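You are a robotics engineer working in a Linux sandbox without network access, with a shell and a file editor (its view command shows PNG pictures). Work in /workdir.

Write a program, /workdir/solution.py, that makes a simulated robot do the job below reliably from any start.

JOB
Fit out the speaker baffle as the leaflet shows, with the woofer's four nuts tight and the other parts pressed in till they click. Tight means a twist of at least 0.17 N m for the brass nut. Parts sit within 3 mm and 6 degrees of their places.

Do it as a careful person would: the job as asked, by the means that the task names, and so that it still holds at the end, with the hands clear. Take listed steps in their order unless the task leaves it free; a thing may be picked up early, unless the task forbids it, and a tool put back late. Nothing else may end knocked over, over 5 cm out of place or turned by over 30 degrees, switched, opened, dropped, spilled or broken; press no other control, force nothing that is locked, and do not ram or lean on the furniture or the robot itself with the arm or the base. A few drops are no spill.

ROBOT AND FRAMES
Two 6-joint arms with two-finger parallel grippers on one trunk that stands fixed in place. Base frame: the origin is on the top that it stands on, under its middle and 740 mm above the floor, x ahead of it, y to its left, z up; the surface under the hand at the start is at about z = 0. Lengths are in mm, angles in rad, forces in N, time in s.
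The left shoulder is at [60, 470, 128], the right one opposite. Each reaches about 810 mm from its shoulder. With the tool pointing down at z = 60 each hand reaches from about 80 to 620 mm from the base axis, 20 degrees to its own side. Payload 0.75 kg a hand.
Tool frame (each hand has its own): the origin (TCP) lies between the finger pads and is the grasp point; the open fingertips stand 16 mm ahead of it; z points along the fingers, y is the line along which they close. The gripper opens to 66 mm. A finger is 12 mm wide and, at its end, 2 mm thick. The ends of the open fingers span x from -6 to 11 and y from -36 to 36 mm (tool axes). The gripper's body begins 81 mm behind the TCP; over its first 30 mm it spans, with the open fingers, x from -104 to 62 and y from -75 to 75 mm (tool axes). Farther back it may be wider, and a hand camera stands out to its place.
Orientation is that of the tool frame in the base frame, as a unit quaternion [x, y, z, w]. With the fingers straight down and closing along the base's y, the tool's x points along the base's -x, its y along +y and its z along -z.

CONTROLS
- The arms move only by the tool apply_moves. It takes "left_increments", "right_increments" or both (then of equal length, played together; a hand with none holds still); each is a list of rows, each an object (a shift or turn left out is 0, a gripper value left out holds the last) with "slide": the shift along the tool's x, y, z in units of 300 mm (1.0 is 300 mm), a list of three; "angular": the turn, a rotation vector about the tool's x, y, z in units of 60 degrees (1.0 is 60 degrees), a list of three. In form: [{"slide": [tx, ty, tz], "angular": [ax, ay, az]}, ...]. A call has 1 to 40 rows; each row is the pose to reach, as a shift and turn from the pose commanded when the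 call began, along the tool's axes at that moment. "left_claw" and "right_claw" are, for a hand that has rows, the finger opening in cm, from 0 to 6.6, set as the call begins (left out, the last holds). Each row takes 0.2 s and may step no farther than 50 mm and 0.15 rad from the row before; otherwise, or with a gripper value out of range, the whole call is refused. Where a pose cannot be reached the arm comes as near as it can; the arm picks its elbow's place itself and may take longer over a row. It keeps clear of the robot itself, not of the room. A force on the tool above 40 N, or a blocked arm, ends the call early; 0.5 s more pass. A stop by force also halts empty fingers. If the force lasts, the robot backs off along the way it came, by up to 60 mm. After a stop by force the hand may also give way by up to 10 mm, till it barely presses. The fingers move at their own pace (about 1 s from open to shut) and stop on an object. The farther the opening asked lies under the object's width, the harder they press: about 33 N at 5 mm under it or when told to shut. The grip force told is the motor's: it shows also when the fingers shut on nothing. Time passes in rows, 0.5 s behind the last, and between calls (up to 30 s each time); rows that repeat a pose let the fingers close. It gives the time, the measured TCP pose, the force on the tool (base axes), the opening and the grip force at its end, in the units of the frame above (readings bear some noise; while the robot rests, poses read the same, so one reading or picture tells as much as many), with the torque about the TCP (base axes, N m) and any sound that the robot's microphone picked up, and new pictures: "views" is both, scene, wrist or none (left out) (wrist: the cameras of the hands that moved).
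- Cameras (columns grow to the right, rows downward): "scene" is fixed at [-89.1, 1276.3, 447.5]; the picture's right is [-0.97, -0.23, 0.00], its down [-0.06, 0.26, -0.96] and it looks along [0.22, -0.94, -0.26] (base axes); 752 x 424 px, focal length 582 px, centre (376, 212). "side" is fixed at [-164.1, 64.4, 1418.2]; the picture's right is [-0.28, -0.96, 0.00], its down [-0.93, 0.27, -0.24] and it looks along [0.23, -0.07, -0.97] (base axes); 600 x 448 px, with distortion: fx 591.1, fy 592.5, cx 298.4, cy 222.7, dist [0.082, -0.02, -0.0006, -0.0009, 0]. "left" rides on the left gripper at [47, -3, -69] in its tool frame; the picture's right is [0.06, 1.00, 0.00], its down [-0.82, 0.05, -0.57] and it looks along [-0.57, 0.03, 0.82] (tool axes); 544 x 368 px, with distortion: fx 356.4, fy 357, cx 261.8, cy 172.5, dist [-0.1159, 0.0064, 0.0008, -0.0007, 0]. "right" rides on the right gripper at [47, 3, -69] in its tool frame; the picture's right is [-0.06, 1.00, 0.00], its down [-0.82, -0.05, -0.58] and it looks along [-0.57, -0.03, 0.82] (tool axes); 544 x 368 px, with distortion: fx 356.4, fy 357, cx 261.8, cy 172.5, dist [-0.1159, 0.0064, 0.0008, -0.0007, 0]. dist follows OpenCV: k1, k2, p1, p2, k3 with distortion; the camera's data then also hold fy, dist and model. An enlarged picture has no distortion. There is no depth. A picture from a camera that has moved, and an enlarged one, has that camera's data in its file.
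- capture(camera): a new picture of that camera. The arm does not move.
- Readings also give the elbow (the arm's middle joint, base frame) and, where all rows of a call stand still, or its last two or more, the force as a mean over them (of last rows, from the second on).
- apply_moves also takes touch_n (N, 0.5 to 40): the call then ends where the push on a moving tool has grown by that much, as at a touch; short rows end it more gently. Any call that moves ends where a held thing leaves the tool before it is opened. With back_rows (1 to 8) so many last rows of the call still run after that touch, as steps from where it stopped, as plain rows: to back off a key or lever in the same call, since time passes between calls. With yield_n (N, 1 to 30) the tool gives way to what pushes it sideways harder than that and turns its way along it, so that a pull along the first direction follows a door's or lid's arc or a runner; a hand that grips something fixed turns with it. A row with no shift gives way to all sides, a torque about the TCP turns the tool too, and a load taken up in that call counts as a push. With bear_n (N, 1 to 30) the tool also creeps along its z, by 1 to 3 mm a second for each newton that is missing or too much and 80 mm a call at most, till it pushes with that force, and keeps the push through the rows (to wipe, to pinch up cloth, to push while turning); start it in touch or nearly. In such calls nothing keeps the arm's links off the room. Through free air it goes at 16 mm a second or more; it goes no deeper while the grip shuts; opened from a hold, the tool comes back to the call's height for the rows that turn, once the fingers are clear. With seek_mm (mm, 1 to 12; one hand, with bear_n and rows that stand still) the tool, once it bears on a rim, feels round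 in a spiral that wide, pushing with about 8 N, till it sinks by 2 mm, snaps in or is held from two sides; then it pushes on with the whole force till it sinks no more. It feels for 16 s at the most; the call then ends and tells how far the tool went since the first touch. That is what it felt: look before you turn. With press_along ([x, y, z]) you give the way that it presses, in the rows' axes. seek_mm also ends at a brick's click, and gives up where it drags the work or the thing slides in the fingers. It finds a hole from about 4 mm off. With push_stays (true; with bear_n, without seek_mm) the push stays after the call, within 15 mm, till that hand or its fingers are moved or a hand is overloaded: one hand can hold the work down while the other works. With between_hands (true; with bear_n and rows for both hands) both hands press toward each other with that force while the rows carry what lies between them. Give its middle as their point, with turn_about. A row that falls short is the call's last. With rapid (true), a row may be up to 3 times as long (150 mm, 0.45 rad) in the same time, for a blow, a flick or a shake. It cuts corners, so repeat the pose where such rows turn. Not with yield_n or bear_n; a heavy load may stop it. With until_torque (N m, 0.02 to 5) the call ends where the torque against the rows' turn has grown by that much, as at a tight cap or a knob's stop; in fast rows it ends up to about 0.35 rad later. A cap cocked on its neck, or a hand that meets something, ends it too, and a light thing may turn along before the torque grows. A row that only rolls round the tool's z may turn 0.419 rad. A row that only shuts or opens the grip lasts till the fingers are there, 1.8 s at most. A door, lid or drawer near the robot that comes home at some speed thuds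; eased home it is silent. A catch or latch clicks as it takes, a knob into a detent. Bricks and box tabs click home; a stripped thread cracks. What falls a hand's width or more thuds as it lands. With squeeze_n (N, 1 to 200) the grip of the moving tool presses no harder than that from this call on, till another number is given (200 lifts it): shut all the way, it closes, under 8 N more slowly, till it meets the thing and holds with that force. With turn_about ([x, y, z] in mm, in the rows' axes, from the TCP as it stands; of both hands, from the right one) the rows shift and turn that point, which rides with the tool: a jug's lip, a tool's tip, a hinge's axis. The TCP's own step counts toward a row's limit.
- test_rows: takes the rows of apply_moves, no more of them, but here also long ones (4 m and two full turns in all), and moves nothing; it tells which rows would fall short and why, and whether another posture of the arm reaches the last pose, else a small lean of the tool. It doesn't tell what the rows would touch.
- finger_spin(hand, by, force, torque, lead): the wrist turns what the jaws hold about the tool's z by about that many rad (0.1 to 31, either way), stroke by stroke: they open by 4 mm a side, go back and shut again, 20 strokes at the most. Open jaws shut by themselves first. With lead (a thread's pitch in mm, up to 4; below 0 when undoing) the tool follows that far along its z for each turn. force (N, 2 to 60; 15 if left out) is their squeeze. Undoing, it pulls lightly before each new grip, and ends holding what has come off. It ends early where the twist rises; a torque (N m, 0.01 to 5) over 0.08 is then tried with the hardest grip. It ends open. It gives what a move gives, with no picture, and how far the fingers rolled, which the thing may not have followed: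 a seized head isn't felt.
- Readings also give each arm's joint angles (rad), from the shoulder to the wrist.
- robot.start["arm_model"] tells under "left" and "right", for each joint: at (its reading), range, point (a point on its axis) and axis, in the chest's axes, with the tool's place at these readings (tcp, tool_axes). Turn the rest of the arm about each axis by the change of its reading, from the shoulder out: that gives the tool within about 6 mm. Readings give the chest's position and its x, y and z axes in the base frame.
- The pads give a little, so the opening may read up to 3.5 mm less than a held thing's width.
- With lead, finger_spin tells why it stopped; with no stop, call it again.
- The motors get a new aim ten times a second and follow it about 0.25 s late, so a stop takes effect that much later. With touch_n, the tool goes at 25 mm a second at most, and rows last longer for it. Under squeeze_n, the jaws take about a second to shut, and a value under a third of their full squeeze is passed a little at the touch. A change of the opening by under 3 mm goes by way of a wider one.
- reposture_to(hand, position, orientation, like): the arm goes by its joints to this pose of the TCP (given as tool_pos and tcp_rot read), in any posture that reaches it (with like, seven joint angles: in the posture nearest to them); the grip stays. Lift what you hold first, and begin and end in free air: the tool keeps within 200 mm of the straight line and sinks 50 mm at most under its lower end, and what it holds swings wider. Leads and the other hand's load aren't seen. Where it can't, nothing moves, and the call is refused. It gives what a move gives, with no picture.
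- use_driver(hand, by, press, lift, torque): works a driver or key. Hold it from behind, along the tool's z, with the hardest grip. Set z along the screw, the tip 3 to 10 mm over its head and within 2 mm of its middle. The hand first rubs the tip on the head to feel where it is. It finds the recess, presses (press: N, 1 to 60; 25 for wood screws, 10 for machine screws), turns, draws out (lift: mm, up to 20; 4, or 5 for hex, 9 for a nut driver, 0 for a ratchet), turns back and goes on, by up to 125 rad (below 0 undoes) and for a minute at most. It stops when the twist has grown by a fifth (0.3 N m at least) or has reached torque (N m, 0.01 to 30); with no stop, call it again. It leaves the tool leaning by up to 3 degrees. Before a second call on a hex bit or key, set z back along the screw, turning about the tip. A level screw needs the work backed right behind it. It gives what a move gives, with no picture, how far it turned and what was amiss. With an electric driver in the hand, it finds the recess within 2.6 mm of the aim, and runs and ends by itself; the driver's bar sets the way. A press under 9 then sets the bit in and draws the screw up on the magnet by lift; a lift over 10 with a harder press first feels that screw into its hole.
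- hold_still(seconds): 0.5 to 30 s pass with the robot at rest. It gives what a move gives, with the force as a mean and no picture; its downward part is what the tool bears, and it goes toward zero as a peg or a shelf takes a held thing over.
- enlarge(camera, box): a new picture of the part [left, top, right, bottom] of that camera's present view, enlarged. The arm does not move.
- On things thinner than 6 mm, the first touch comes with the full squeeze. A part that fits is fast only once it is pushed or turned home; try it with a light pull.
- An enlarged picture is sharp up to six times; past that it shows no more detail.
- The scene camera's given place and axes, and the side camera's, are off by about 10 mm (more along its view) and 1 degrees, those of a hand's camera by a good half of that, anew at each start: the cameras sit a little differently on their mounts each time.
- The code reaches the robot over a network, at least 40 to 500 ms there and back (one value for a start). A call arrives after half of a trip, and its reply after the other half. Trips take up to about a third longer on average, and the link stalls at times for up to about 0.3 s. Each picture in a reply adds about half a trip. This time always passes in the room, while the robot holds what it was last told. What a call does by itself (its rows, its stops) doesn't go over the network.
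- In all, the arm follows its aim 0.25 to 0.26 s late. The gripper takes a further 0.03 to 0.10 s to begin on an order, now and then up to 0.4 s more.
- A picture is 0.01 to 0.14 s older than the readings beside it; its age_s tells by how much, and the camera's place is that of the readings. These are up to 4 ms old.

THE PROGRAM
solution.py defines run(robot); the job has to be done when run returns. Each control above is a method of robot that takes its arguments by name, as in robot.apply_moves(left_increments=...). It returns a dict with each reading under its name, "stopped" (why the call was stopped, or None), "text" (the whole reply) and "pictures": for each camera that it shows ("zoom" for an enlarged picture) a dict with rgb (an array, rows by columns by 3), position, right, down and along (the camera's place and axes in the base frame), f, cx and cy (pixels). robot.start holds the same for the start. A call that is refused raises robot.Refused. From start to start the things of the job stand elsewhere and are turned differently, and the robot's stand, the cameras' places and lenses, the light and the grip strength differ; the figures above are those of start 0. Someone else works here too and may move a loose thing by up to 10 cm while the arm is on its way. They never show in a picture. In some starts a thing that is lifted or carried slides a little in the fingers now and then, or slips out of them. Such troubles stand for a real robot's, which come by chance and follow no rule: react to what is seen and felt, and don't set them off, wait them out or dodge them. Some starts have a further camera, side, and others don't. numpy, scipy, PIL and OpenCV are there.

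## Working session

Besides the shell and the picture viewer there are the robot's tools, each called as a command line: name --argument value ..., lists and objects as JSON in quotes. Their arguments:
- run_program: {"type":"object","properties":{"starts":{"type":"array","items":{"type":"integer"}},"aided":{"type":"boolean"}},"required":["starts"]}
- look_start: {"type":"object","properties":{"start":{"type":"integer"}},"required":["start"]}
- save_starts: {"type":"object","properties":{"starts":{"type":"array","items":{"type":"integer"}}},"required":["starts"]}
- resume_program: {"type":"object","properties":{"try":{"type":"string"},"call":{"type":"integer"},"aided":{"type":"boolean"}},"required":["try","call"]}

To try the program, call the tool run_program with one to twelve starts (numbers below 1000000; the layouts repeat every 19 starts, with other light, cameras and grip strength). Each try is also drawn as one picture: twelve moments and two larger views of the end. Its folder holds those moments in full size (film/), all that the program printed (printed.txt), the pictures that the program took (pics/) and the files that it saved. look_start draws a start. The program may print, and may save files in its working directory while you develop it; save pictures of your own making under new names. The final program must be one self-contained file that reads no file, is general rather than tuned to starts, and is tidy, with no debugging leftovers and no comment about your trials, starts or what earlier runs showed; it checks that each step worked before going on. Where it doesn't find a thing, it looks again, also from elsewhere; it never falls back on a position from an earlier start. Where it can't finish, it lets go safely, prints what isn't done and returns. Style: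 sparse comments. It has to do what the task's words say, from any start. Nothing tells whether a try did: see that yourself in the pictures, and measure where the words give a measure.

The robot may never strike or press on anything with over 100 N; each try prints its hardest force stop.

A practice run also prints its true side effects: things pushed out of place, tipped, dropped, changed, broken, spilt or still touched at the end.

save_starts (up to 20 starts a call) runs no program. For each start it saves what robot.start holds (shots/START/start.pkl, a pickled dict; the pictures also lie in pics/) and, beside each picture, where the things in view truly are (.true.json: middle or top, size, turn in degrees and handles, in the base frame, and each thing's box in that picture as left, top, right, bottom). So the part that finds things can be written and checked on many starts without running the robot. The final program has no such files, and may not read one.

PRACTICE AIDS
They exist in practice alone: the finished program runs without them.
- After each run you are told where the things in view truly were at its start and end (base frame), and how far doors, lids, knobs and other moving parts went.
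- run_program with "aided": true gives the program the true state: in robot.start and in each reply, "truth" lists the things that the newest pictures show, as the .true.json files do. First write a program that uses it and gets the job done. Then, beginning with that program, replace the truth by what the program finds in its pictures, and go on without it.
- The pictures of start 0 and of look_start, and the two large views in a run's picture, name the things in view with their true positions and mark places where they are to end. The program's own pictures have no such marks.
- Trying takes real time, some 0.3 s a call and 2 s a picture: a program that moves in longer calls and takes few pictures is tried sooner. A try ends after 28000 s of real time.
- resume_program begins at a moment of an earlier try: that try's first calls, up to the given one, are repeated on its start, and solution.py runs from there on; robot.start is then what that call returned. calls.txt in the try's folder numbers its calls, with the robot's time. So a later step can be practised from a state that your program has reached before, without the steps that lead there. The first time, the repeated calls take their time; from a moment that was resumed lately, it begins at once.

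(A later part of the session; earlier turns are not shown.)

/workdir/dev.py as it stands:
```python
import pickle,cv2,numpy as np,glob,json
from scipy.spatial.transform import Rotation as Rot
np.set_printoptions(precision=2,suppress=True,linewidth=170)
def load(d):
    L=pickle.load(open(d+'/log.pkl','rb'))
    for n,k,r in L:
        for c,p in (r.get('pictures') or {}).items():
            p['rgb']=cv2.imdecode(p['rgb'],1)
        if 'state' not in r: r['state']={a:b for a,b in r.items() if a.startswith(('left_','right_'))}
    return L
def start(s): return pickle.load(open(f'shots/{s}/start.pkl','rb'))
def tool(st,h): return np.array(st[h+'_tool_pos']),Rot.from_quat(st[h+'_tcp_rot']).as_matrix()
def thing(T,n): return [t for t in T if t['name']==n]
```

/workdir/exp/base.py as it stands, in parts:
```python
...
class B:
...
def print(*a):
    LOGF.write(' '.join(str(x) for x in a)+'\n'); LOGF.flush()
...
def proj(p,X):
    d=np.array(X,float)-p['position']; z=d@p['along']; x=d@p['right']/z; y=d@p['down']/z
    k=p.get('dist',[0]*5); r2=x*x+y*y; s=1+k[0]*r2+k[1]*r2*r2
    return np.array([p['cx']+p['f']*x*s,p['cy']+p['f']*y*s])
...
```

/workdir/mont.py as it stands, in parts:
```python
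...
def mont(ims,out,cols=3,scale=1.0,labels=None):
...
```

View /workdir/tmp/m.png

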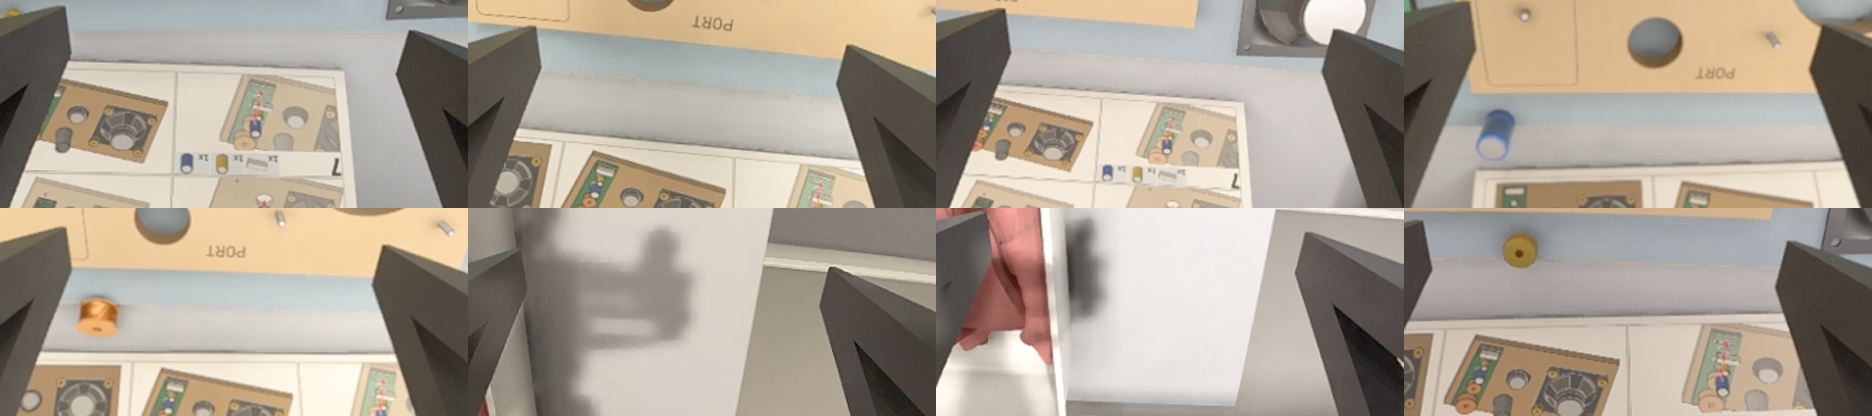

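```bash
cd /workdir; cat > src/a_math.py <<'E'
"""Fits out the speaker baffle as its leaflet shows. Lengths are in mm, angles in rad."""
import itertools
import math
from collections import namedtuple

import cv2
import numpy as np
from scipy import ndimage, optimize
from scipy.spatial.transform import Rotation

DEG = math.pi / 180
EX, EY, UP = np.eye(3)


def vec(*values):
    return np.array(values, float)


def norm(v):
    return float(np.linalg.norm(v))


def unit(v):
    return v / max(norm(v), 1e-9)


def wrap(angle, period=2 * math.pi):
    return (angle + period / 2) % period - period / 2


def angle_between(a, b):
    return math.acos(np.clip(unit(a) @ unit(b), -1, 1))


def spin(rotvec):
    return cv2.Rodrigues(np.asarray(rotvec, float))[0]


def rotvec_of(matrix):
    return Rotation.from_matrix(matrix).as_rotvec()


def swing(a, b):
    """The shortest rotation that takes direction a to direction b."""
    axis = np.cross(a, b)
    if norm(axis) < 1e-9:
        axis = np.cross(a, EX if abs(a[0]) < 0.9 else EY)
    return spin(unit(axis) * angle_between(a, b))


class Pose:
    def __init__(self, R=None, p=(0, 0, 0)):
        self.R = np.eye(3) if R is None else R
        self.p = np.array(p, float)

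    def __matmul__(self, other):
        if isinstance(other, Pose):
            return Pose(self.R @ other.R, self.R @ other.p + self.p)
        return np.asarray(other, float) @ self.R.T + self.p

    def inv(self):
        return Pose(self.R.T, -self.R.T @ self.p)

    def shifted(self, shift):
        return Pose(self.R, self.p + shift)

    def nudged(self, step):
        return Pose(spin(step[3:]) @ self.R, self.p + step[:3])

    def minus(self, other):
        return np.r_[self.p - other.p, rotvec_of(self.R @ other.R.T)]

    @property
    def axis(self):
        return self.R[:, 2]

    @property
    def yaw(self):
        return math.atan2(self.R[1, 0] - self.R[0, 1], self.R[0, 0] + self.R[1, 1])

    @property
    def tilt(self):
        return angle_between(self.axis, UP)


def flat(x, y, z, yaw=0.0):
    return Pose(spin(UP * yaw), (x, y, z))
E
cat > src/b_shape.py <<'E'


class Shape:
    """A thing's edges and the solids that hide them, in its own frame (z up, foot at z = 0)."""

    def __init__(self):
        self.points, self.tangents = np.zeros((0, 3)), np.zeros((0, 3))
        self.barrels, self.rods, self.blocks = [], [], []

    def edge(self, points, tangents):
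        self.points = np.vstack([self.points, points])
        self.tangents = np.vstack([self.tangents, np.broadcast_to(tangents, np.shape(points))])
        return self

    def line(self, a, b, pitch=3.0):
        a, b = np.array(a, float), np.array(b, float)
        n = max(2, round(norm(b - a) / pitch))
        return self.edge(a + np.outer((np.arange(n) + 0.5) / n, b - a), unit(b - a))

    def ring(self, r, z, at=(0, 0), pitch=3.0):
        a = np.linspace(0, 2 * math.pi, max(8, round(2 * math.pi * r / pitch)), endpoint=False)
        c, s = np.cos(a), np.sin(a)
        return self.edge(np.c_[at[0] + r * c, at[1] + r * s, z + 0 * a], np.c_[-s, c, 0 * a])

    def frame(self, half, z, at=(0, 0), pitch=3.0):
        corners = [(at[0] + i * half[0], at[1] + j * half[1], z) for i, j in ((1, 1), (-1, 1), (-1, -1), (1, -1))]
        for a, b in zip(corners, corners[1:] + corners[:1]):
            self.line(a, b, pitch)
        return self

    def rod(self, r, z0, z1, at=(0, 0), rims=(0, 1), pitch=3.0):
        self.rods.append((*at, r, z0, z1))
        self.barrels.append((*at, r, z0, z1, pitch))
        for end in rims:
            self.ring(r, (z0, z1)[end], at, pitch)
        return self

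    def block(self, half, z0, z1, at=(0, 0), rims=(0, 1), pitch=3.0):
        self.blocks.append((at[0] - half[0], at[1] - half[1], z0, at[0] + half[0], at[1] + half[1], z1))
        for end in rims:
            self.frame(half, (z0, z1)[end], at, pitch)
        if z1 - z0 > 10:
            for i, j in itertools.product((-1, 1), repeat=2):
                x, y = at[0] + i * half[0], at[1] + j * half[1]
                self.line((x, y, z0 + 1), (x, y, z1 - 1), pitch)
        return self

    def outline(self, eye):
        """Edge points and tangents that an eye at this place sees."""
        points, tangents = [self.points], [self.tangents]
        for x, y, r, z0, z1, pitch in self.barrels:
            d = math.hypot(eye[0] - x, eye[1] - y)
            n = int((z1 - z0) / pitch)
            if n and d > r and math.sqrt(d * d - r * r) > 0.2 * abs(eye[2] - z1):
                z = z0 + (np.arange(n) + 0.5) / n * (z1 - z0)
                for side in (-1, 1):
                    a = math.atan2(eye[1] - y, eye[0] - x) + side * math.acos(r / d)
                    points.append(np.c_[np.full(n, x + r * math.cos(a)), np.full(n, y + r * math.sin(a)), z])
                    tangents.append(np.tile(UP, (n, 1)))
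        points, tangents = np.vstack(points), np.vstack(tangents)
        seen = ~self.hides(points, eye, -0.15)
        return points[seen], tangents[seen]

    def hides(self, points, eye, margin):
        """Which points lie behind the solids, grown by the margin."""
        ray = eye - points
        ray = np.where(np.abs(ray) < 1e-6, 1e-6, ray)
        hidden = np.zeros(len(points), bool)
        if self.rods:
            x, y, r, z0, z1 = np.array(self.rods).T[:, :, None]
            dx, dy = points[:, 0] - x, points[:, 1] - y
            a = ray[:, 0] ** 2 + ray[:, 1] ** 2
            mid = -(dx * ray[:, 0] + dy * ray[:, 1]) / a
            half = np.sqrt(np.maximum(mid ** 2 - (dx ** 2 + dy ** 2 - (r + margin) ** 2) / a, 0))
            s0, s1 = (z0 - margin - points[:, 2]) / ray[:, 2], (z1 + margin - points[:, 2]) / ray[:, 2]
            enter = np.maximum(np.maximum(mid - half, np.minimum(s0, s1)), 0)
            hidden |= (enter < np.minimum(np.minimum(mid + half, np.maximum(s0, s1)), 1)).any(0)
        for box in self.blocks:
            s0, s1 = (np.array(box[:3]) - margin - points) / ray, (np.array(box[3:]) + margin - points) / ray
            hidden |= np.maximum(np.minimum(s0, s1).max(1), 0) < np.minimum(np.maximum(s0, s1).min(1), 1)
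        return hidden
E
cat > tmp/v1.py <<'E'
exec(open('/workdir/src/a_math.py').read()); exec(open('/workdir/src/b_shape.py').read())
class View:
    def __init__(self, picture):
        self.rgb = picture['rgb']
        self.tone = np.sqrt(self.rgb.astype(np.float32) + 4) * 16
        R = np.column_stack([picture['right'], picture['down'], picture['along']])
        self.pose = Pose(Rotation.from_matrix(R).as_matrix(), picture['position'])
        self.f = vec(picture['f'], picture.get('fy', picture['f']))
        self.centre = vec(picture['cx'], picture['cy']) - 0.5
        self.dist = np.array(picture.get('dist', np.zeros(5)), float)
        self.size = vec(*self.rgb.shape[1::-1])
        self.blind = np.zeros(self.rgb.shape[:2], bool)
    def lens(self, X):
        xy = X[..., :2] / np.maximum(X[..., 2:], 1.0)
        x, y = xy[..., 0], xy[..., 1]
        r2 = np.minimum(x * x + y * y, 2.0)
        k1, k2, p1, p2, _ = self.dist
        gain = 1 + k1 * r2 + k2 * r2 * r2
        return np.stack([x * gain + 2 * p1 * x * y + p2 * (r2 + 2 * x * x), y * gain + 2 * p2 * x * y + p1 * (r2 + 2 * y * y)], -1) * self.f + self.centre
    def pixels(self, X): return self.lens(self.pose.inv() @ X)
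    def sees(self, u, margin=2):
        ok = ((u > margin) & (u < self.size - 1 - margin)).all(-1)
        i = np.where(ok[..., None], u, 0).round().astype(int)
        return ok & ~self.blind[i[..., 1], i[..., 0]]
    def sample(self, u):
        u = u.astype(np.float32)
        return cv2.remap(self.tone, u[..., 0], u[..., 1], cv2.INTER_LINEAR, borderMode=cv2.BORDER_REPLICATE)
def edges(view, shape, pose, others=()):
    points, tangents = shape.outline(pose.inv() @ view.pose.p)
    X, T = pose @ points, tangents @ pose.R.T
    u = view.pixels(X)
    ok = view.sees(u)
    for s, p in others:
        ok &= ~s.hides(p.inv() @ X, p.inv() @ view.pose.p, 1.5)
    X, T, u = X[ok], T[ok], u[ok]
    t = view.pixels(X + 0.01 * T) - u
    t /= np.linalg.norm(t, axis=1, keepdims=True) + 1e-12
    return X, u, t, points[ok]
def profiles(view, u, t, span):
    n = t[:, ::-1] * (1, -1)
    d = np.arange(-span - 2, span + 3)
    line = u[:, None] + d[:, None] * n[:, None]
    tone = sum(view.sample(line + k * t[:, None]) for k in (-1.5, 0, 1.5)) / 3
    step = np.linalg.norm(tone[:, 2:] - tone[:, :-2], axis=2) / 3.46
    a, b, c = step[:, :-2], step[:, 1:-1], step[:, 2:]
    peak = (b >= a) & (b > c) & view.sees(line[:, 2:-2], 1)
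    where = d[2:-2] + 0.5 * (a - c) / np.minimum(a - 2 * b + c, -1e-6) * peak
    return n, where, peak * b ** 2 / (b ** 2 + 6.0 ** 2)
def fit(view, shape, pose, spans, info, others=(), prior=None):
    prior = prior or pose
    for span in spans:
        X, u, t, P = edges(view, shape, pose, others)
        if len(X) < 8: return pose, 0, 0, None
        n, where, power = profiles(view, u, t, span)
        G = np.stack([((view.pixels(X + 0.01 * e) - u) * n).sum(1) / 0.01 for e in np.eye(3)], 1)
        J = np.hstack([G, np.cross(X - pose.p, G)])
        step, off = np.zeros(6), pose.minus(prior)
        for sigma in np.geomspace(span / 2, max(span / 6, 0.6), 5):
            miss = where - (J @ step)[:, None]
            w = power * np.exp(-0.5 * (miss / sigma) ** 2)
            total = w.sum(1)
            r = (w * miss).sum(1) / (total + 1e-9)
            w = total / (total + 0.2) / (sigma ** 2 + 1)
            H = J.T @ (J * w[:, None])
            step += np.linalg.solve(H + info, J.T @ (w * r) - info @ (off + step))
        pose = pose.nudged(step)
    miss = where - (J @ step)[:, None]
    hit = (power * np.exp(-0.5 * (miss / 1.0) ** 2)).max(1)
    return pose, hit.mean(), len(X), dict(H=H, r=r, w=w, n=n, u=u, P=P, hit=hit, G=G)
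def draw(view, items, scale=1):
    im = view.rgb[:, :, ::-1].copy(); im[view.blind] = im[view.blind] // 2 + np.uint8([60, 0, 60])
    im = cv2.resize(im, None, fx=scale, fy=scale)
    for k,(s, p) in enumerate(items):
        for x, y in edges(view, s, p)[1]: cv2.circle(im, (int((x + .5) * scale * 8), int((y + .5) * scale * 8)), 7, [(0,0,255),(0,255,0),(255,0,255),(255,255,0)][k%4], -1, cv2.LINE_AA, 3)
    return im
E
cat > tmp/t1.py <<'E'
import sys; sys.path.insert(0,'/workdir')
from dev import *; from mont import mont
exec(open('/workdir/tmp/v1.py').read())
def baffle():
    s=Shape().block((160,95),0,18,rims=(1,),pitch=5)
    s.ring(52,18,(-81,0),4).ring(17,18,(42,60)).ring(22,18,(34,-12))
    return s
S=baffle()
def wood(view):
    c=view.rgb.astype(np.float32)+1
    return ((c[...,0]>1.15*c[...,1])&(c[...,1]>1.2*c[...,2])&(c[...,0]>70)&(c[...,0]<1.7*c[...,1]))
def prep(p):
    v=View(p); g=cv2.GaussianBlur(v.rgb.max(2),(5,5),0)<45
    n,l=cv2.connectedComponents(g.astype(np.uint8)); keep=np.unique(l[-3:][g[-3:]])
    v.blind=cv2.dilate(np.isin(l,keep).astype(np.uint8),np.ones((9,9)))>0
    return v
def init(v,pose):
    # coarse: rotate camera to match wood mask
    m=cv2.GaussianBlur(wood(v).astype(np.float32),(0,0),2)
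    g=np.mgrid[-200:201:8,-135:136:8].reshape(2,-1).T.astype(float)
    ins=(abs(g[:,0])<160)&(abs(g[:,1])<95)
    for c,r in (((-81,0),52),((42,60),17),((34,-12),22)): ins&=np.hypot(*(g-c).T)>r
    X=np.c_[g,np.full(len(g),18)]
    def cost(a):
        P=Pose(spin(a[:3]*DEG)@pose.R,spin(a[:3]*DEG)@(pose.p-v.pose.p)+v.pose.p+UP*a[3]*4)
        u=v.pixels(P@X); ok=v.sees(u); i=u[ok].round().astype(int)
        return -((m[i[:,1],i[:,0]]-0.5)*(ins[ok]-0.5)).sum()/max(1,ok.sum())*min(1,ok.sum()/300),P
    best=min(((a,b,0,0) for a in range(-8,9,2) for b in range(-8,9,2)),key=lambda a:cost(np.array(a,float))[0])
    r=optimize.minimize(lambda a:cost(a)[0],np.array(best,float),method='Nelder-Mead',options=dict(initial_simplex=np.array(best)+np.vstack([np.zeros(4),np.eye(4)*2]),xatol=.1,fatol=1e-4))
    return cost(r.x)[1]
if __name__=='__main__':
  for run in sys.argv[1:]:
    L=load(run); B=thing(L[0][2]['truth'],'speaker baffle')[0]; true=flat(*B['centre'][:2],9,B['yaw']*DEG)
    out=[];ims=[]
    for i,(n,k,r) in enumerate(L[1:]):
        for h,p in (r.get('pictures') or {}).items():
            if h=='zoom': continue
            v=prep(p); P=init(v,true)
            P,sc,N,d=fit(v,S,P,(14,7,4,3),np.diag([1/30**2]*3+[1/0.1**2]*3))
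            if d is None: continue
            cam=true@P.inv()@v.pose
            e=cam.minus(v.pose); cov=np.linalg.inv(d['H']+1e-6*np.eye(6))
            tp,tR=tool(r['state'],h)
            print(i,h,'sc %.2f N %d'%(sc,N),e[:3],e[3:]/DEG,'sd',np.sqrt(np.diag(cov))[3:]/DEG, tR.T@(v.pose.p-tp))
            out.append(dict(h=h,sc=sc,N=N,P=P,cam=v.pose,true=true,state=r['state'],H=d['H'],d=d,i=i))
            ims.append(draw(v,[(S,P)]))
    pickle.dump([{k:((v.R,v.p) if isinstance(v,Pose) else v) for k,v in o.items()} for o in out],open(run+'/fits.pkl','wb'))
    mont(ims[::5][:12],'tmp/m.png',4,0.8)
E
python3 tmp/t1.py runs/006_start14
```

```text
1 right sc 0.77 N 308 [  1.37   7.68 -11.05] [ 0.65 -1.46 -3.95] sd [0.07 0.15 0.06] [ 46.94   3.45 -68.6 ]
2 right sc 0.77 N 253 [  0.96   6.37 -13.83] [ 0.66 -2.48 -3.89] sd [0.07 0.13 0.06] [ 47.37   3.48 -68.72]
3 right sc 0.77 N 284 [  0.82   7.12 -12.81] [ 0.72 -2.14 -4.22] sd [0.08 0.15 0.06] [ 47.1    3.63 -68.64]
4 right sc 0.77 N 248 [ -1.16  -0.08 -14.91] [ 0.06 -2.19 -4.36] sd [0.1  0.15 0.06] [ 47.87   2.81 -68.47]
5 right sc 0.78 N 304 [ -1.43   6.49 -13.21] [ 1.01 -2.64 -4.42] sd [0.13 0.24 0.07] [ 46.9    3.58 -68.55]
6 right sc 0.81 N 256 [ -2.3   -1.78 -14.21] [ 0.66 -2.24 -4.54] sd [0.13 0.23 0.09] [ 47.53   2.44 -68.64]
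8 right sc 0.81 N 259 [ -0.57  -1.82 -13.89] [ 0.62 -2.22 -4.65] sd [0.13 0.24 0.09] [ 47.67   2.72 -68.84]
10 right sc 0.82 N 262 [ -4.58  -1.14 -15.86] [ 0.55 -2.04 -4.43] sd [0.13 0.23 0.09] [ 47.8    2.7  -68.49]
11 right sc 0.81 N 278 [ -1.81   2.88 -15.83] [ 0.75 -3.09 -4.63] sd [0.13 0.26 0.08] [ 47.45   3.34 -68.68]
12 right sc 0.72 N 189 [ -0.01   2.59 -16.34] [ 0.68 -2.89 -4.06] sd [0.13 0.17 0.08] [ 47.78   3.45 -68.77]
13 right sc 0.80 N 252 [ -1.28   3.45 -15.91] [-0.49 -3.35 -4.39] sd [0.14 0.28 0.09] [ 47.71   3.54 -68.61]
14 right sc 0.81 N 247 [ -4.59   0.52 -16.12] [-1.43 -1.34 -4.58] sd [0.14 0.35 0.08] [ 47.74   2.56 -68.3 ]
15 right sc 0.77 N 293 [  1.04   7.63 -12.13] [ 0.69 -1.68 -3.95] sd [0.06 0.12 0.05] [ 47.01   3.4  -68.56]
16 right sc 0.79 N 210 [ -3.98   7.38 -11.14] [ 3.04 -1.91 -3.22] sd [0.19 0.3  0.07] [ 46.42   3.09 -68.52]
18 right sc 0.66 N 210 [ -6.54  11.67 -11.41] [ 2.2  -2.88 -3.49] sd [0.36 0.41 0.11] [ 46.62   3.14 -68.53]
20 right sc 0.80 N 192 [ -5.93   8.13 -11.86] [ 2.9  -1.83 -3.01] sd [0.19 0.34 0.08] [ 46.64   2.89 -69.05]
21 right sc 0.81 N 281 [ -2.42   4.84 -13.74] [ 1.89 -3.02 -4.16] sd [0.16 0.26 0.07] [ 46.8    3.33 -68.82]
22 right sc 0.79 N 257 [ -2.6    5.41 -12.25] [ 2.19 -1.9  -4.47] sd [0.16 0.35 0.07] [ 46.45   3.36 -68.59]
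23 right sc 0.78 N 259 [ -2.2    5.77 -12.16] [ 2.26 -1.97 -4.3 ] sd [0.16 0.35 0.08] [ 46.61   3.35 -68.95]
24 right sc 0.80 N 246 [ -3.73   4.98 -11.88] [ 3.23 -2.64 -3.32] sd [0.16 0.24 0.07] [ 46.42   3.19 -68.75]
25 right sc 0.82 N 280 [ -2.22   4.47 -13.28] [ 2.46 -3.22 -3.71] sd [0.17 0.31 0.06] [ 46.96   3.31 -68.78]
26 right sc 0.79 N 239 [  2.02   4.49 -13.14] [ 0.97 -2.14 -3.85] sd [0.11 0.14 0.1 ] [ 47.25   2.98 -68.74]
28 right sc 0.79 N 239 [  4.43   4.59 -12.94] [ 1.11 -2.16 -4.05] sd [0.11 0.14 0.1 ] [ 47.21   3.29 -68.79]
30 right sc 0.79 N 242 [ -0.     4.84 -14.13] [ 1.   -1.95 -3.86] sd [0.11 0.14 0.1 ] [ 47.86   3.33 -68.95]
31 right sc 0.78 N 230 [  0.37   1.86 -15.09] [ 0.4  -2.55 -4.17] sd [0.09 0.17 0.07] [ 47.86   3.16 -68.5 ]
32 right sc 0.80 N 275 [ -1.94   2.07 -16.21] [-0.06 -2.86 -4.72] sd [0.12 0.22 0.07] [ 47.51   3.22 -68.44]
33 right sc 0.80 N 275 [ -2.14   2.37 -16.29] [-0.12 -2.92 -4.68] sd [0.11 0.23 0.07] [ 47.74   3.15 -68.49]
34 right sc 0.76 N 128 [ -6.76   5.06 -12.18] [-0.06 -1.12 -4.4 ] sd [0.18 0.16 0.18] [ 46.15   2.95 -68.39]
35 right sc 0.77 N 137 [ -7.8    3.51 -11.53] [-0.69 -0.88 -3.95] sd [0.17 0.16 0.1 ] [ 46.42   2.15 -68.66]
37 right sc 0.86 N 59 [ -2.17   4.77 -14.22] [ 0.72 -4.76 -3.07] sd [1.69 0.72 0.44] [ 47.18   3.37 -68.6 ]
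39 right sc 0.71 N 29 [1.75 0.57 2.33] [-1.03  0.01 -4.41] sd [39710.37  2703.86 35247.92] [ 47.45   3.48 -68.42]
41 right sc 0.31 N 251 [ 16.45 -10.24 -19.06] [ 2.8   0.03 -1.87] sd [0.19 0.24 0.11] [ 46.84   3.08 -68.59]
43 right sc 0.37 N 43 [-0.75  8.46  4.36] [ 8.98  0.67 -3.81] sd [ 370.08 1514.48  493.56] [ 47.46   2.42 -68.78]
47 left sc 0.82 N 272 [  7.81  -2.75 -13.55] [ 0.26 -0.31 -1.13] sd [0.1  0.16 0.09] [ 47.    -2.78 -68.91]
48 left sc 0.81 N 266 [  7.1    0.6  -14.16] [ 0.04 -0.13 -1.34] sd [0.11 0.18 0.08] [ 46.99  -2.71 -69.07]
49 left sc 0.80 N 286 [  7.39  -4.12 -14.35] [ 0.06  0.16 -1.43] sd [0.12 0.21 0.05] [ 47.17  -2.77 -68.79]
50 left sc 0.79 N 169 [  1.9   -9.88 -12.55] [-0.09 -0.53 -1.45] sd [0.13 0.19 0.1 ] [ 47.09  -2.87 -68.63]
51 left sc 0.81 N 219 [  3.69  -7.65 -14.78] [-0.35 -0.61 -1.27] sd [0.12 0.19 0.07] [ 46.78  -2.95 -68.81]
52 left sc 0.79 N 221 [  3.65  -7.64 -15.4 ] [-0.3  -0.61 -1.31] sd [0.12 0.19 0.07] [ 46.78  -2.84 -68.66]
54 left sc 0.74 N 197 [  4.33  -7.27 -17.13] [-0.47 -0.95 -1.06] sd [0.11 0.19 0.08] [ 47.09  -2.78 -68.8 ]
56 left sc 0.63 N 186 [ -4.33  -7.39 -19.51] [-0.81 -1.92 -0.82] sd [0.13 0.25 0.09] [ 47.06  -2.48 -69.06]
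57 left sc 0.83 N 261 [  5.33  -8.26 -12.47] [ 0.09 -0.44 -1.41] sd [0.08 0.16 0.06] [ 47.1   -2.7  -68.97]
58 left sc 0.81 N 228 [  6.91  -4.34 -14.3 ] [ 0.06 -0.08 -1.3 ] sd [0.1  0.17 0.07] [ 47.18  -2.74 -68.8 ]
59 left sc 0.76 N 190 [  6.9   -1.64 -14.4 ] [ 0.41 -0.48 -1.08] sd [0.11 0.17 0.08] [ 46.89  -2.88 -69.02]
60 left sc 0.83 N 238 [  0.26  -8.2  -10.43] [-0.44 -1.03 -1.19] sd [0.14 0.23 0.09] [ 47.03  -2.67 -68.65]
61 left sc 0.82 N 243 [  6.66  -2.41 -14.17] [ 0.3   0.03 -1.23] sd [0.2  0.24 0.09] [ 46.9   -2.95 -69.06]
62 left sc 0.82 N 325 [  6.93  -3.45 -14.06] [-0.11 -0.02 -0.97] sd [0.11 0.21 0.06] [ 46.93  -2.74 -68.94]
64 left sc 0.82 N 293 [  9.64  -4.11 -14.77] [ 0.21  0.22 -1.31] sd [0.13 0.21 0.06] [ 47.13  -2.82 -68.96]
66 left sc 0.82 N 310 [  5.1   -4.59 -14.41] [ 0.19  0.19 -1.53] sd [0.13 0.21 0.06] [ 47.24  -2.88 -68.8 ]
67 left sc 0.82 N 311 [  6.93  -3.98 -14.46] [ 0.08 -0.03 -1.4 ] sd [0.1  0.19 0.06] [ 47.25  -2.88 -68.77]
68 left sc 0.81 N 307 [  6.44  -2.84 -12.  ] [-0.08 -0.1  -1.37] sd [0.1  0.18 0.06] [ 46.96  -2.69 -68.98]
69 left sc 0.74 N 192 [  7.69  -1.26 -13.72] [ 0.52 -0.39 -1.04] sd [0.1  0.14 0.09] [ 46.6   -2.64 -68.87]
70 left sc 0.78 N 229 [  3.44   4.49 -13.42] [ 0.17  0.21 -1.23] sd [0.22 0.18 0.12] [ 46.79  -2.84 -68.66]
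71 left sc 0.78 N 212 [  7.16  -1.99 -13.52] [ 0.32 -0.35 -1.18] sd [0.12 0.19 0.08] [ 46.99  -2.9  -69.  ]
72 left sc 0.76 N 203 [ -0.44  -8.26 -15.07] [-0.02  0.15 -1.5 ] sd [0.12 0.18 0.07] [ 47.45  -2.81 -68.86]
74 left sc 0.81 N 173 [ -0.56  -8.06 -14.86] [-0.34  0.15 -1.56] sd [0.13 0.16 0.09] [ 47.42  -2.93 -68.86]
76 left sc 0.77 N 181 [ -2.5   -9.03 -15.49] [-0.02  0.21 -1.71] sd [0.13 0.19 0.09] [ 47.32  -2.83 -68.88]
77 left sc 0.79 N 222 [  2.36  -8.55 -12.84] [-0.04 -0.24 -1.84] sd [0.1  0.22 0.07] [ 47.15  -2.85 -69.03]
78 left sc 0.75 N 200 [  5.15   4.92 -13.62] [ 0.04  0.1  -1.41] sd [0.14 0.12 0.08] [ 47.06  -2.73 -69.15]
79 left sc 0.81 N 262 [  7.01  -1.63 -14.  ] [ 0.12 -0.01 -1.23] sd [0.18 0.22 0.1 ] [ 46.86  -2.85 -68.93]
80 left sc 0.80 N 273 [  7.94   1.08 -13.29] [ 0.23 -0.2  -1.53] sd [0.11 0.15 0.07] [ 47.02  -2.82 -68.97]
```

View /workdir/tmp/m.png

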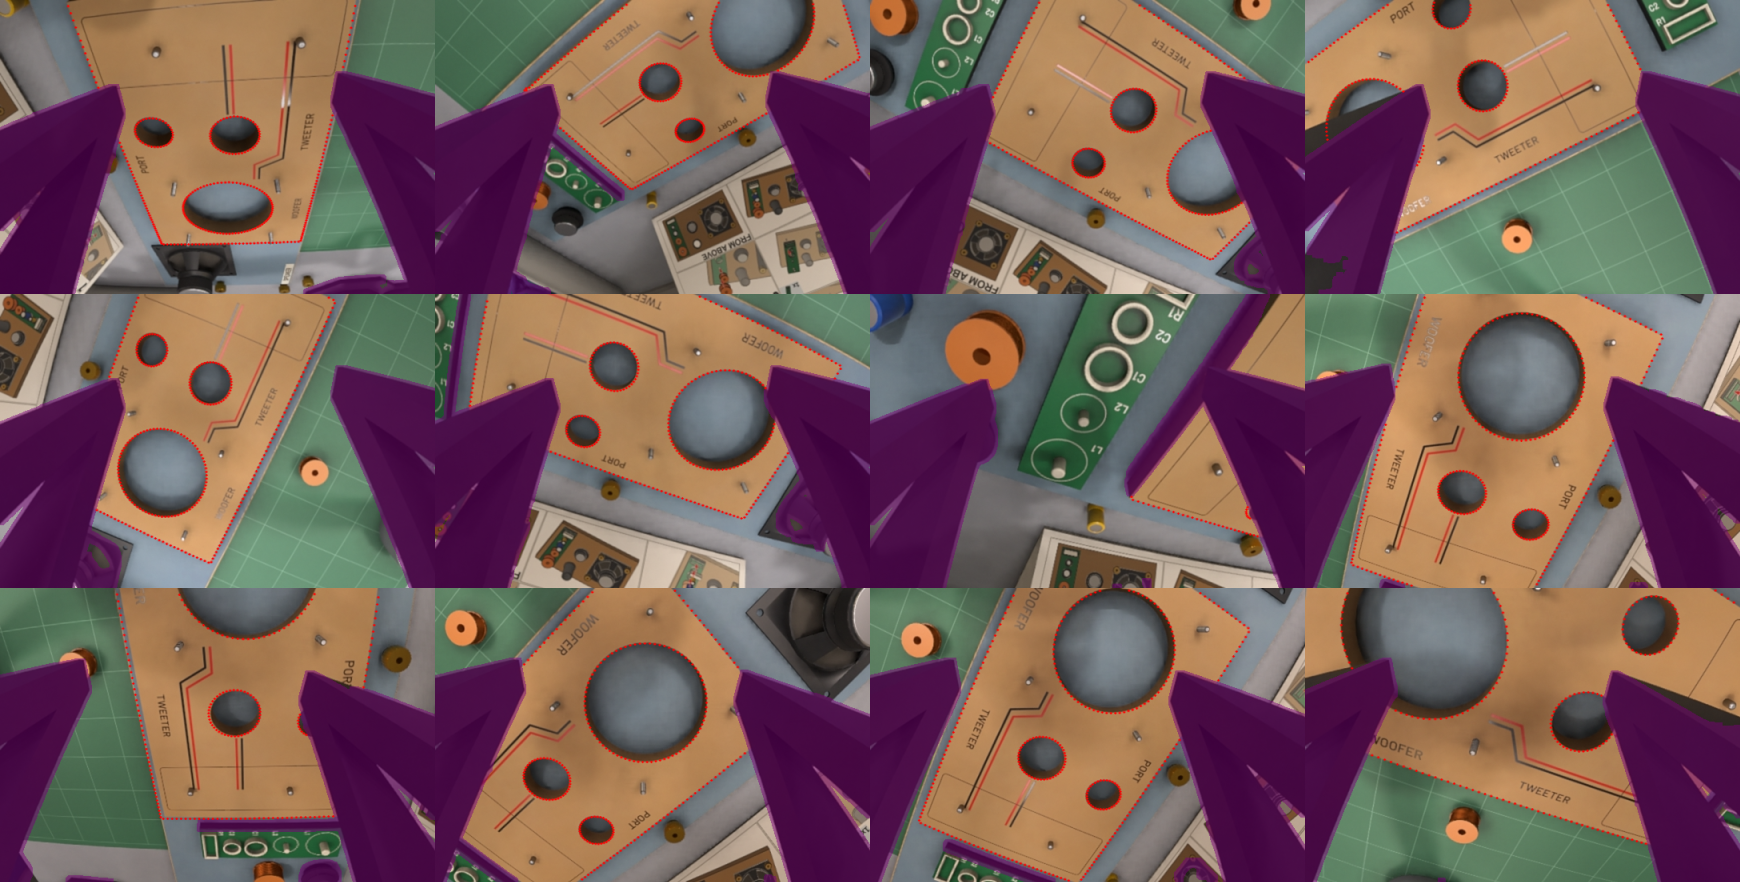

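```bash
cd /workdir; python3 tmp/t1.py runs/006_start2 > /dev/null; cat > tmp/t2.py <<'E'
import sys; sys.path.insert(0,'/workdir')
from dev import *
exec(open('/workdir/tmp/v1.py').read())
F=[o for run in ('runs/006_start14','runs/006_start2') for o in pickle.load(open(run+'/fits.pkl','rb')) if o['sc']>0.72 and o['N']>150]
# shape refinement, poses marginalised
C=[((-81,0),52),((42,60),17),((34,-12),22)]
A=np.zeros((11,11));bb=np.zeros(11)
for o in F:
    d=o['d'];P=d['P'];R,p=o['P'];G=d['G']@R
    Js=np.zeros((len(P),11))
    for k,(c,r) in enumerate(C):
        m=abs(np.hypot(*(P[:,:2]-c).T)-r)<0.01
        Js[m,3*k:3*k+2]=G[m,:2]; Js[m,3*k+2]=(G[m,:2]*(P[m,:2]-c)/r).sum(1)
    m=abs(abs(P[:,1])-95)<.01; Js[m,9]=G[m,1]*np.sign(P[m,1])
    Jp=np.hstack([G,np.cross(P,G)]); w=d['w']
    Hp=Jp.T@(Jp*w[:,None]); X=Js.T@(Jp*w[:,None])
    A+=Js.T@(Js*w[:,None])-X@np.linalg.solve(Hp,X.T); bb+=Js.T@(w*d['r'])-X@np.linalg.solve(Hp,Jp.T@(w*d['r']))
print(np.linalg.solve(A+1e-3*np.eye(11),bb))
print(np.mean([np.sqrt((o['d']['w']*o['d']['r']**2).sum()/o['d']['w'].sum()) for o in F]))
def chain(model,q):
    T=Pose(); fr=[]
    for j in range(7):
        a=np.array(model['axis'][j],float); pt=np.array(model['point'][j])+(0,0,128)
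        if norm(a)<.5: continue
        a=unit(a); fr.append((T@pt,T.R@a))
        R=spin(a*(q[j]-model['at'][j])); T=T@Pose(R,pt-R@pt)
    return T@Pose(Rotation.from_matrix(np.array(model['tool_axes']).T).as_matrix(),np.array(model['tcp'])+(0,0,128)),fr
for run in ('runs/006_start14','runs/006_start2'):
    L=load(run); am=L[0][2]['arm_model']
    for h in ('right','left'):
        O=[o for o in pickle.load(open(run+'/fits.pkl','rb')) if o['sc']>0.72 and o['N']>150 and o['h']==h]
        rows=[];rhs=[];W=[];fk=[]
        for o in O:
            q=o['state'][h+'_joint angles']; T,fr=chain(am[h],q); tp,tR=tool(o['state'],h); fk.append(T.minus(Pose(tR,tp)))
            cam=Pose(*o['cam']); true=Pose(*o['true']); P=Pose(*o['P']); tc=true@P.inv()@cam
            e=tc.minus(cam)
            Jj=np.array([np.r_[np.cross(a,cam.p-p),a] for p,a in fr]).T
            Jc=np.zeros((6,6)); Jc[:3,:3]=tR; Jc[3:,3:]=tR
            m=[(fr[1][0]*.3+fr[2][0]*.7,1.0,1),((fr[2][0]+fr[4][0])/2,.8,2),(fr[4][0]*.55+tp*.45,1.0,5)]
            tau=np.array([sum(np.cross(c-p,(0,0,-9.81e-3*w))@a for c,w,l in m if l>=j) for j,(p,a) in enumerate(fr)])
            Jb=np.zeros((6,4)); Jb[:3,:3]=np.eye(3); Jb[:,3]=np.r_[np.cross(UP,cam.p-true.p),UP]
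            o.update(e=e,Jj=Jj,Jc=Jc,tau=tau,Jb=Jb,q=q)
            M=np.eye(6); dv=P.p-cam.p; M[:3,3:]=np.array([[0,dv[2],-dv[1]],[-dv[2],0,dv[0]],[dv[1],-dv[0],0]])
            cov=np.linalg.inv(M.T@o['H']@M)+np.diag([.3**2]*3+[.001**2]*3); o['L']=np.linalg.cholesky(np.linalg.inv(cov)).T; o['M']=M
        print(run,h,'fk mean',np.mean(fk,0)[:3],'sd',np.std(fk,0)[:3])
        for name,f,sd in (('cam+joint',lambda o:np.hstack([o['Jj'],o['Jc'],o['Jb']]),[.03]*6+[4]*3+[.01]*3+[.3,.3,1,.005]),
              ('+sag',lambda o:np.hstack([o['Jj'],o['Jc'],o['Jb'],(o['Jj']*o['tau'])[:,1:5]]),[.03]*6+[4]*3+[.01]*3+[.3,.3,1,.005]+[.01,.01,.05,.05]),
              ('+sag+lash',lambda o:np.hstack([o['Jj'],o['Jc'],o['Jb'],(o['Jj']*o['tau'])[:,1:5],(o['Jj']*np.tanh(o['tau']/.03))[:,3:5]]),[.03]*6+[4]*3+[.01]*3+[.3,.3,1,.005]+[.01,.01,.05,.05]+[.02]*2)):
            A=np.vstack([o['L']@f(o) for o in O]+[np.diag(1/np.array(sd))]); y=np.concatenate([o['L']@o['e'] for o in O]+[np.zeros(len(sd))])
            x=np.linalg.lstsq(A,y,rcond=None)[0]
            res=np.array([o['M']@(o['e']-f(o)@x) for o in O])
            print('  ',name,'chi',round(np.std(A@x-y),2),'res at baffle',res.std(0)[:3],res.std(0)[3:]/DEG)
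            print('      dq',x[:6]/DEG,'cam',x[6:9],x[9:12]/DEG,'b',x[12:15],'rest',x[16:]/DEG)
        o=O[0]
E
python3 tmp/t2.py
```

```text
[-0.94 -0.03 -0.04 -0.02  0.06  0.18  0.03  0.05 -0.27 -0.03  0.  ]
0.3784694395825606
runs/006_start14 right fk mean [-0.08  0.07 -0.06] sd [0.29 0.25 0.31]
   cam+joint chi 1.54 res at baffle [1.11 0.38 0.66] [0.16 0.16 0.1 ]
      dq [ 0.82  0.03 -0.2  -1.23 -1.12  3.89] cam [-3.95 -5.77  7.26] [ 0.21 -0.55  0.53] b [-0.68 -1.03 -5.97] rest []
   +sag chi 1.45 res at baffle [1.09 0.32 0.66] [0.15 0.17 0.11]
      dq [ 0.84 -0.32 -0.98 -1.28 -0.97  3.9 ] cam [-3.95 -5.79 10.49] [ 0.18 -0.45  0.54] b [-0.44 -0.61 -3.88] rest [0.03 0.18 1.01 0.68]
   +sag+lash chi 1.43 res at baffle [1.08 0.32 0.65] [0.15 0.17 0.11]
      dq [ 0.84 -0.34 -1.07 -1.28 -0.96  3.92] cam [-3.97 -5.78 10.56] [ 0.17 -0.46  0.52] b [-0.45 -0.64 -3.83] rest [0.03 0.2  0.94 0.4  0.02 0.04]
runs/006_start14 left fk mean [0.11 0.06 0.  ] sd [0.28 0.19 0.37]
   cam+joint chi 1.75 res at baffle [1.05 0.38 1.05] [0.17 0.24 0.17]
      dq [ 0.01  0.25  0.52 -0.01 -0.93 -1.38] cam [-5.83  3.68  7.5 ] [-0.44  0.08  0.05] b [ 0.19 -0.4  -0.83] rest []
   +sag chi 1.67 res at baffle [1.04 0.42 0.96] [0.15 0.22 0.17]
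      dq [ 0.02  0.47 -1.19 -0.06 -0.89 -1.39] cam [-5.81  3.68  7.32] [-0.4   0.12  0.04] b [ 0.02 -0.08 -0.78] rest [-0.01  0.37  0.75 -0.39]
   +sag+lash chi 1.64 res at baffle [1.03 0.4  0.96] [0.15 0.21 0.17]
      dq [ 0.02  0.5  -1.2  -0.06 -0.87 -1.41] cam [-5.75  3.7   7.23] [-0.4   0.11  0.02] b [-0.01 -0.03 -0.77] rest [-0.01  0.37  1.08 -0.78 -0.03  0.1 ]
runs/006_start2 right fk mean [ 0.08 -0.   -0.14] sd [0.27 0.2  0.25]
   cam+joint chi 1.69 res at baffle [0.58 0.81 0.93] [0.22 0.15 0.06]
      dq [ 1.57 -0.17 -0.18 -1.4  -2.47  0.38] cam [-1.67 -2.43  4.92] [0.1  0.2  0.04] b [-0.89 -1.8  -7.06] rest []
   +sag chi 1.57 res at baffle [0.52 0.83 0.88] [0.24 0.18 0.07]
      dq [ 1.58 -0.84 -0.01 -1.45 -2.32  0.34] cam [-1.71 -2.41  9.03] [0.08 0.32 0.07] b [-0.51 -0.86 -4.73] rest [ 0.04 -0.02  1.21  1.06]
   +sag+lash chi 1.55 res at baffle [0.5  0.8  0.89] [0.24 0.17 0.07]
      dq [ 1.59 -0.82  0.15 -1.45 -2.36  0.35] cam [-1.72 -2.44  8.89] [0.09 0.32 0.07] b [-0.5  -0.83 -4.7 ] rest [ 0.04 -0.05  1.16  1.7   0.01 -0.08]
runs/006_start2 left fk mean [ 0.02  0.04 -0.1 ] sd [0.32 0.23 0.32]
   cam+joint chi 1.6 res at baffle [0.47 0.44 0.77] [0.37 0.45 0.13]
      dq [-0.4   0.38  0.23  1.97 -0.73  3.32] cam [ 3.07 -1.57 -4.72] [-0.22 -0.36 -0.32] b [-0.49  1.1  -2.36] rest []
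   +sag chi 1.4 res at baffle [0.39 0.4  0.64] [0.33 0.4  0.12]
      dq [-0.36 -0.27  1.01  1.92 -0.56  3.36] cam [ 2.67 -1.64 -0.42] [-0.22 -0.16 -0.34] b [0.01 0.03 0.03] rest [ 0.04 -0.17  1.4   1.04]
   +sag+lash chi 1.39 res at baffle [0.4  0.41 0.64] [0.33 0.4  0.12]
      dq [-0.36 -0.27  0.92  1.91 -0.56  3.36] cam [ 2.65 -1.65 -0.37] [-0.22 -0.16 -0.36] b [0.01 0.04 0.11] rest [ 0.04 -0.15  1.49  1.13 -0.02 -0.03]
```

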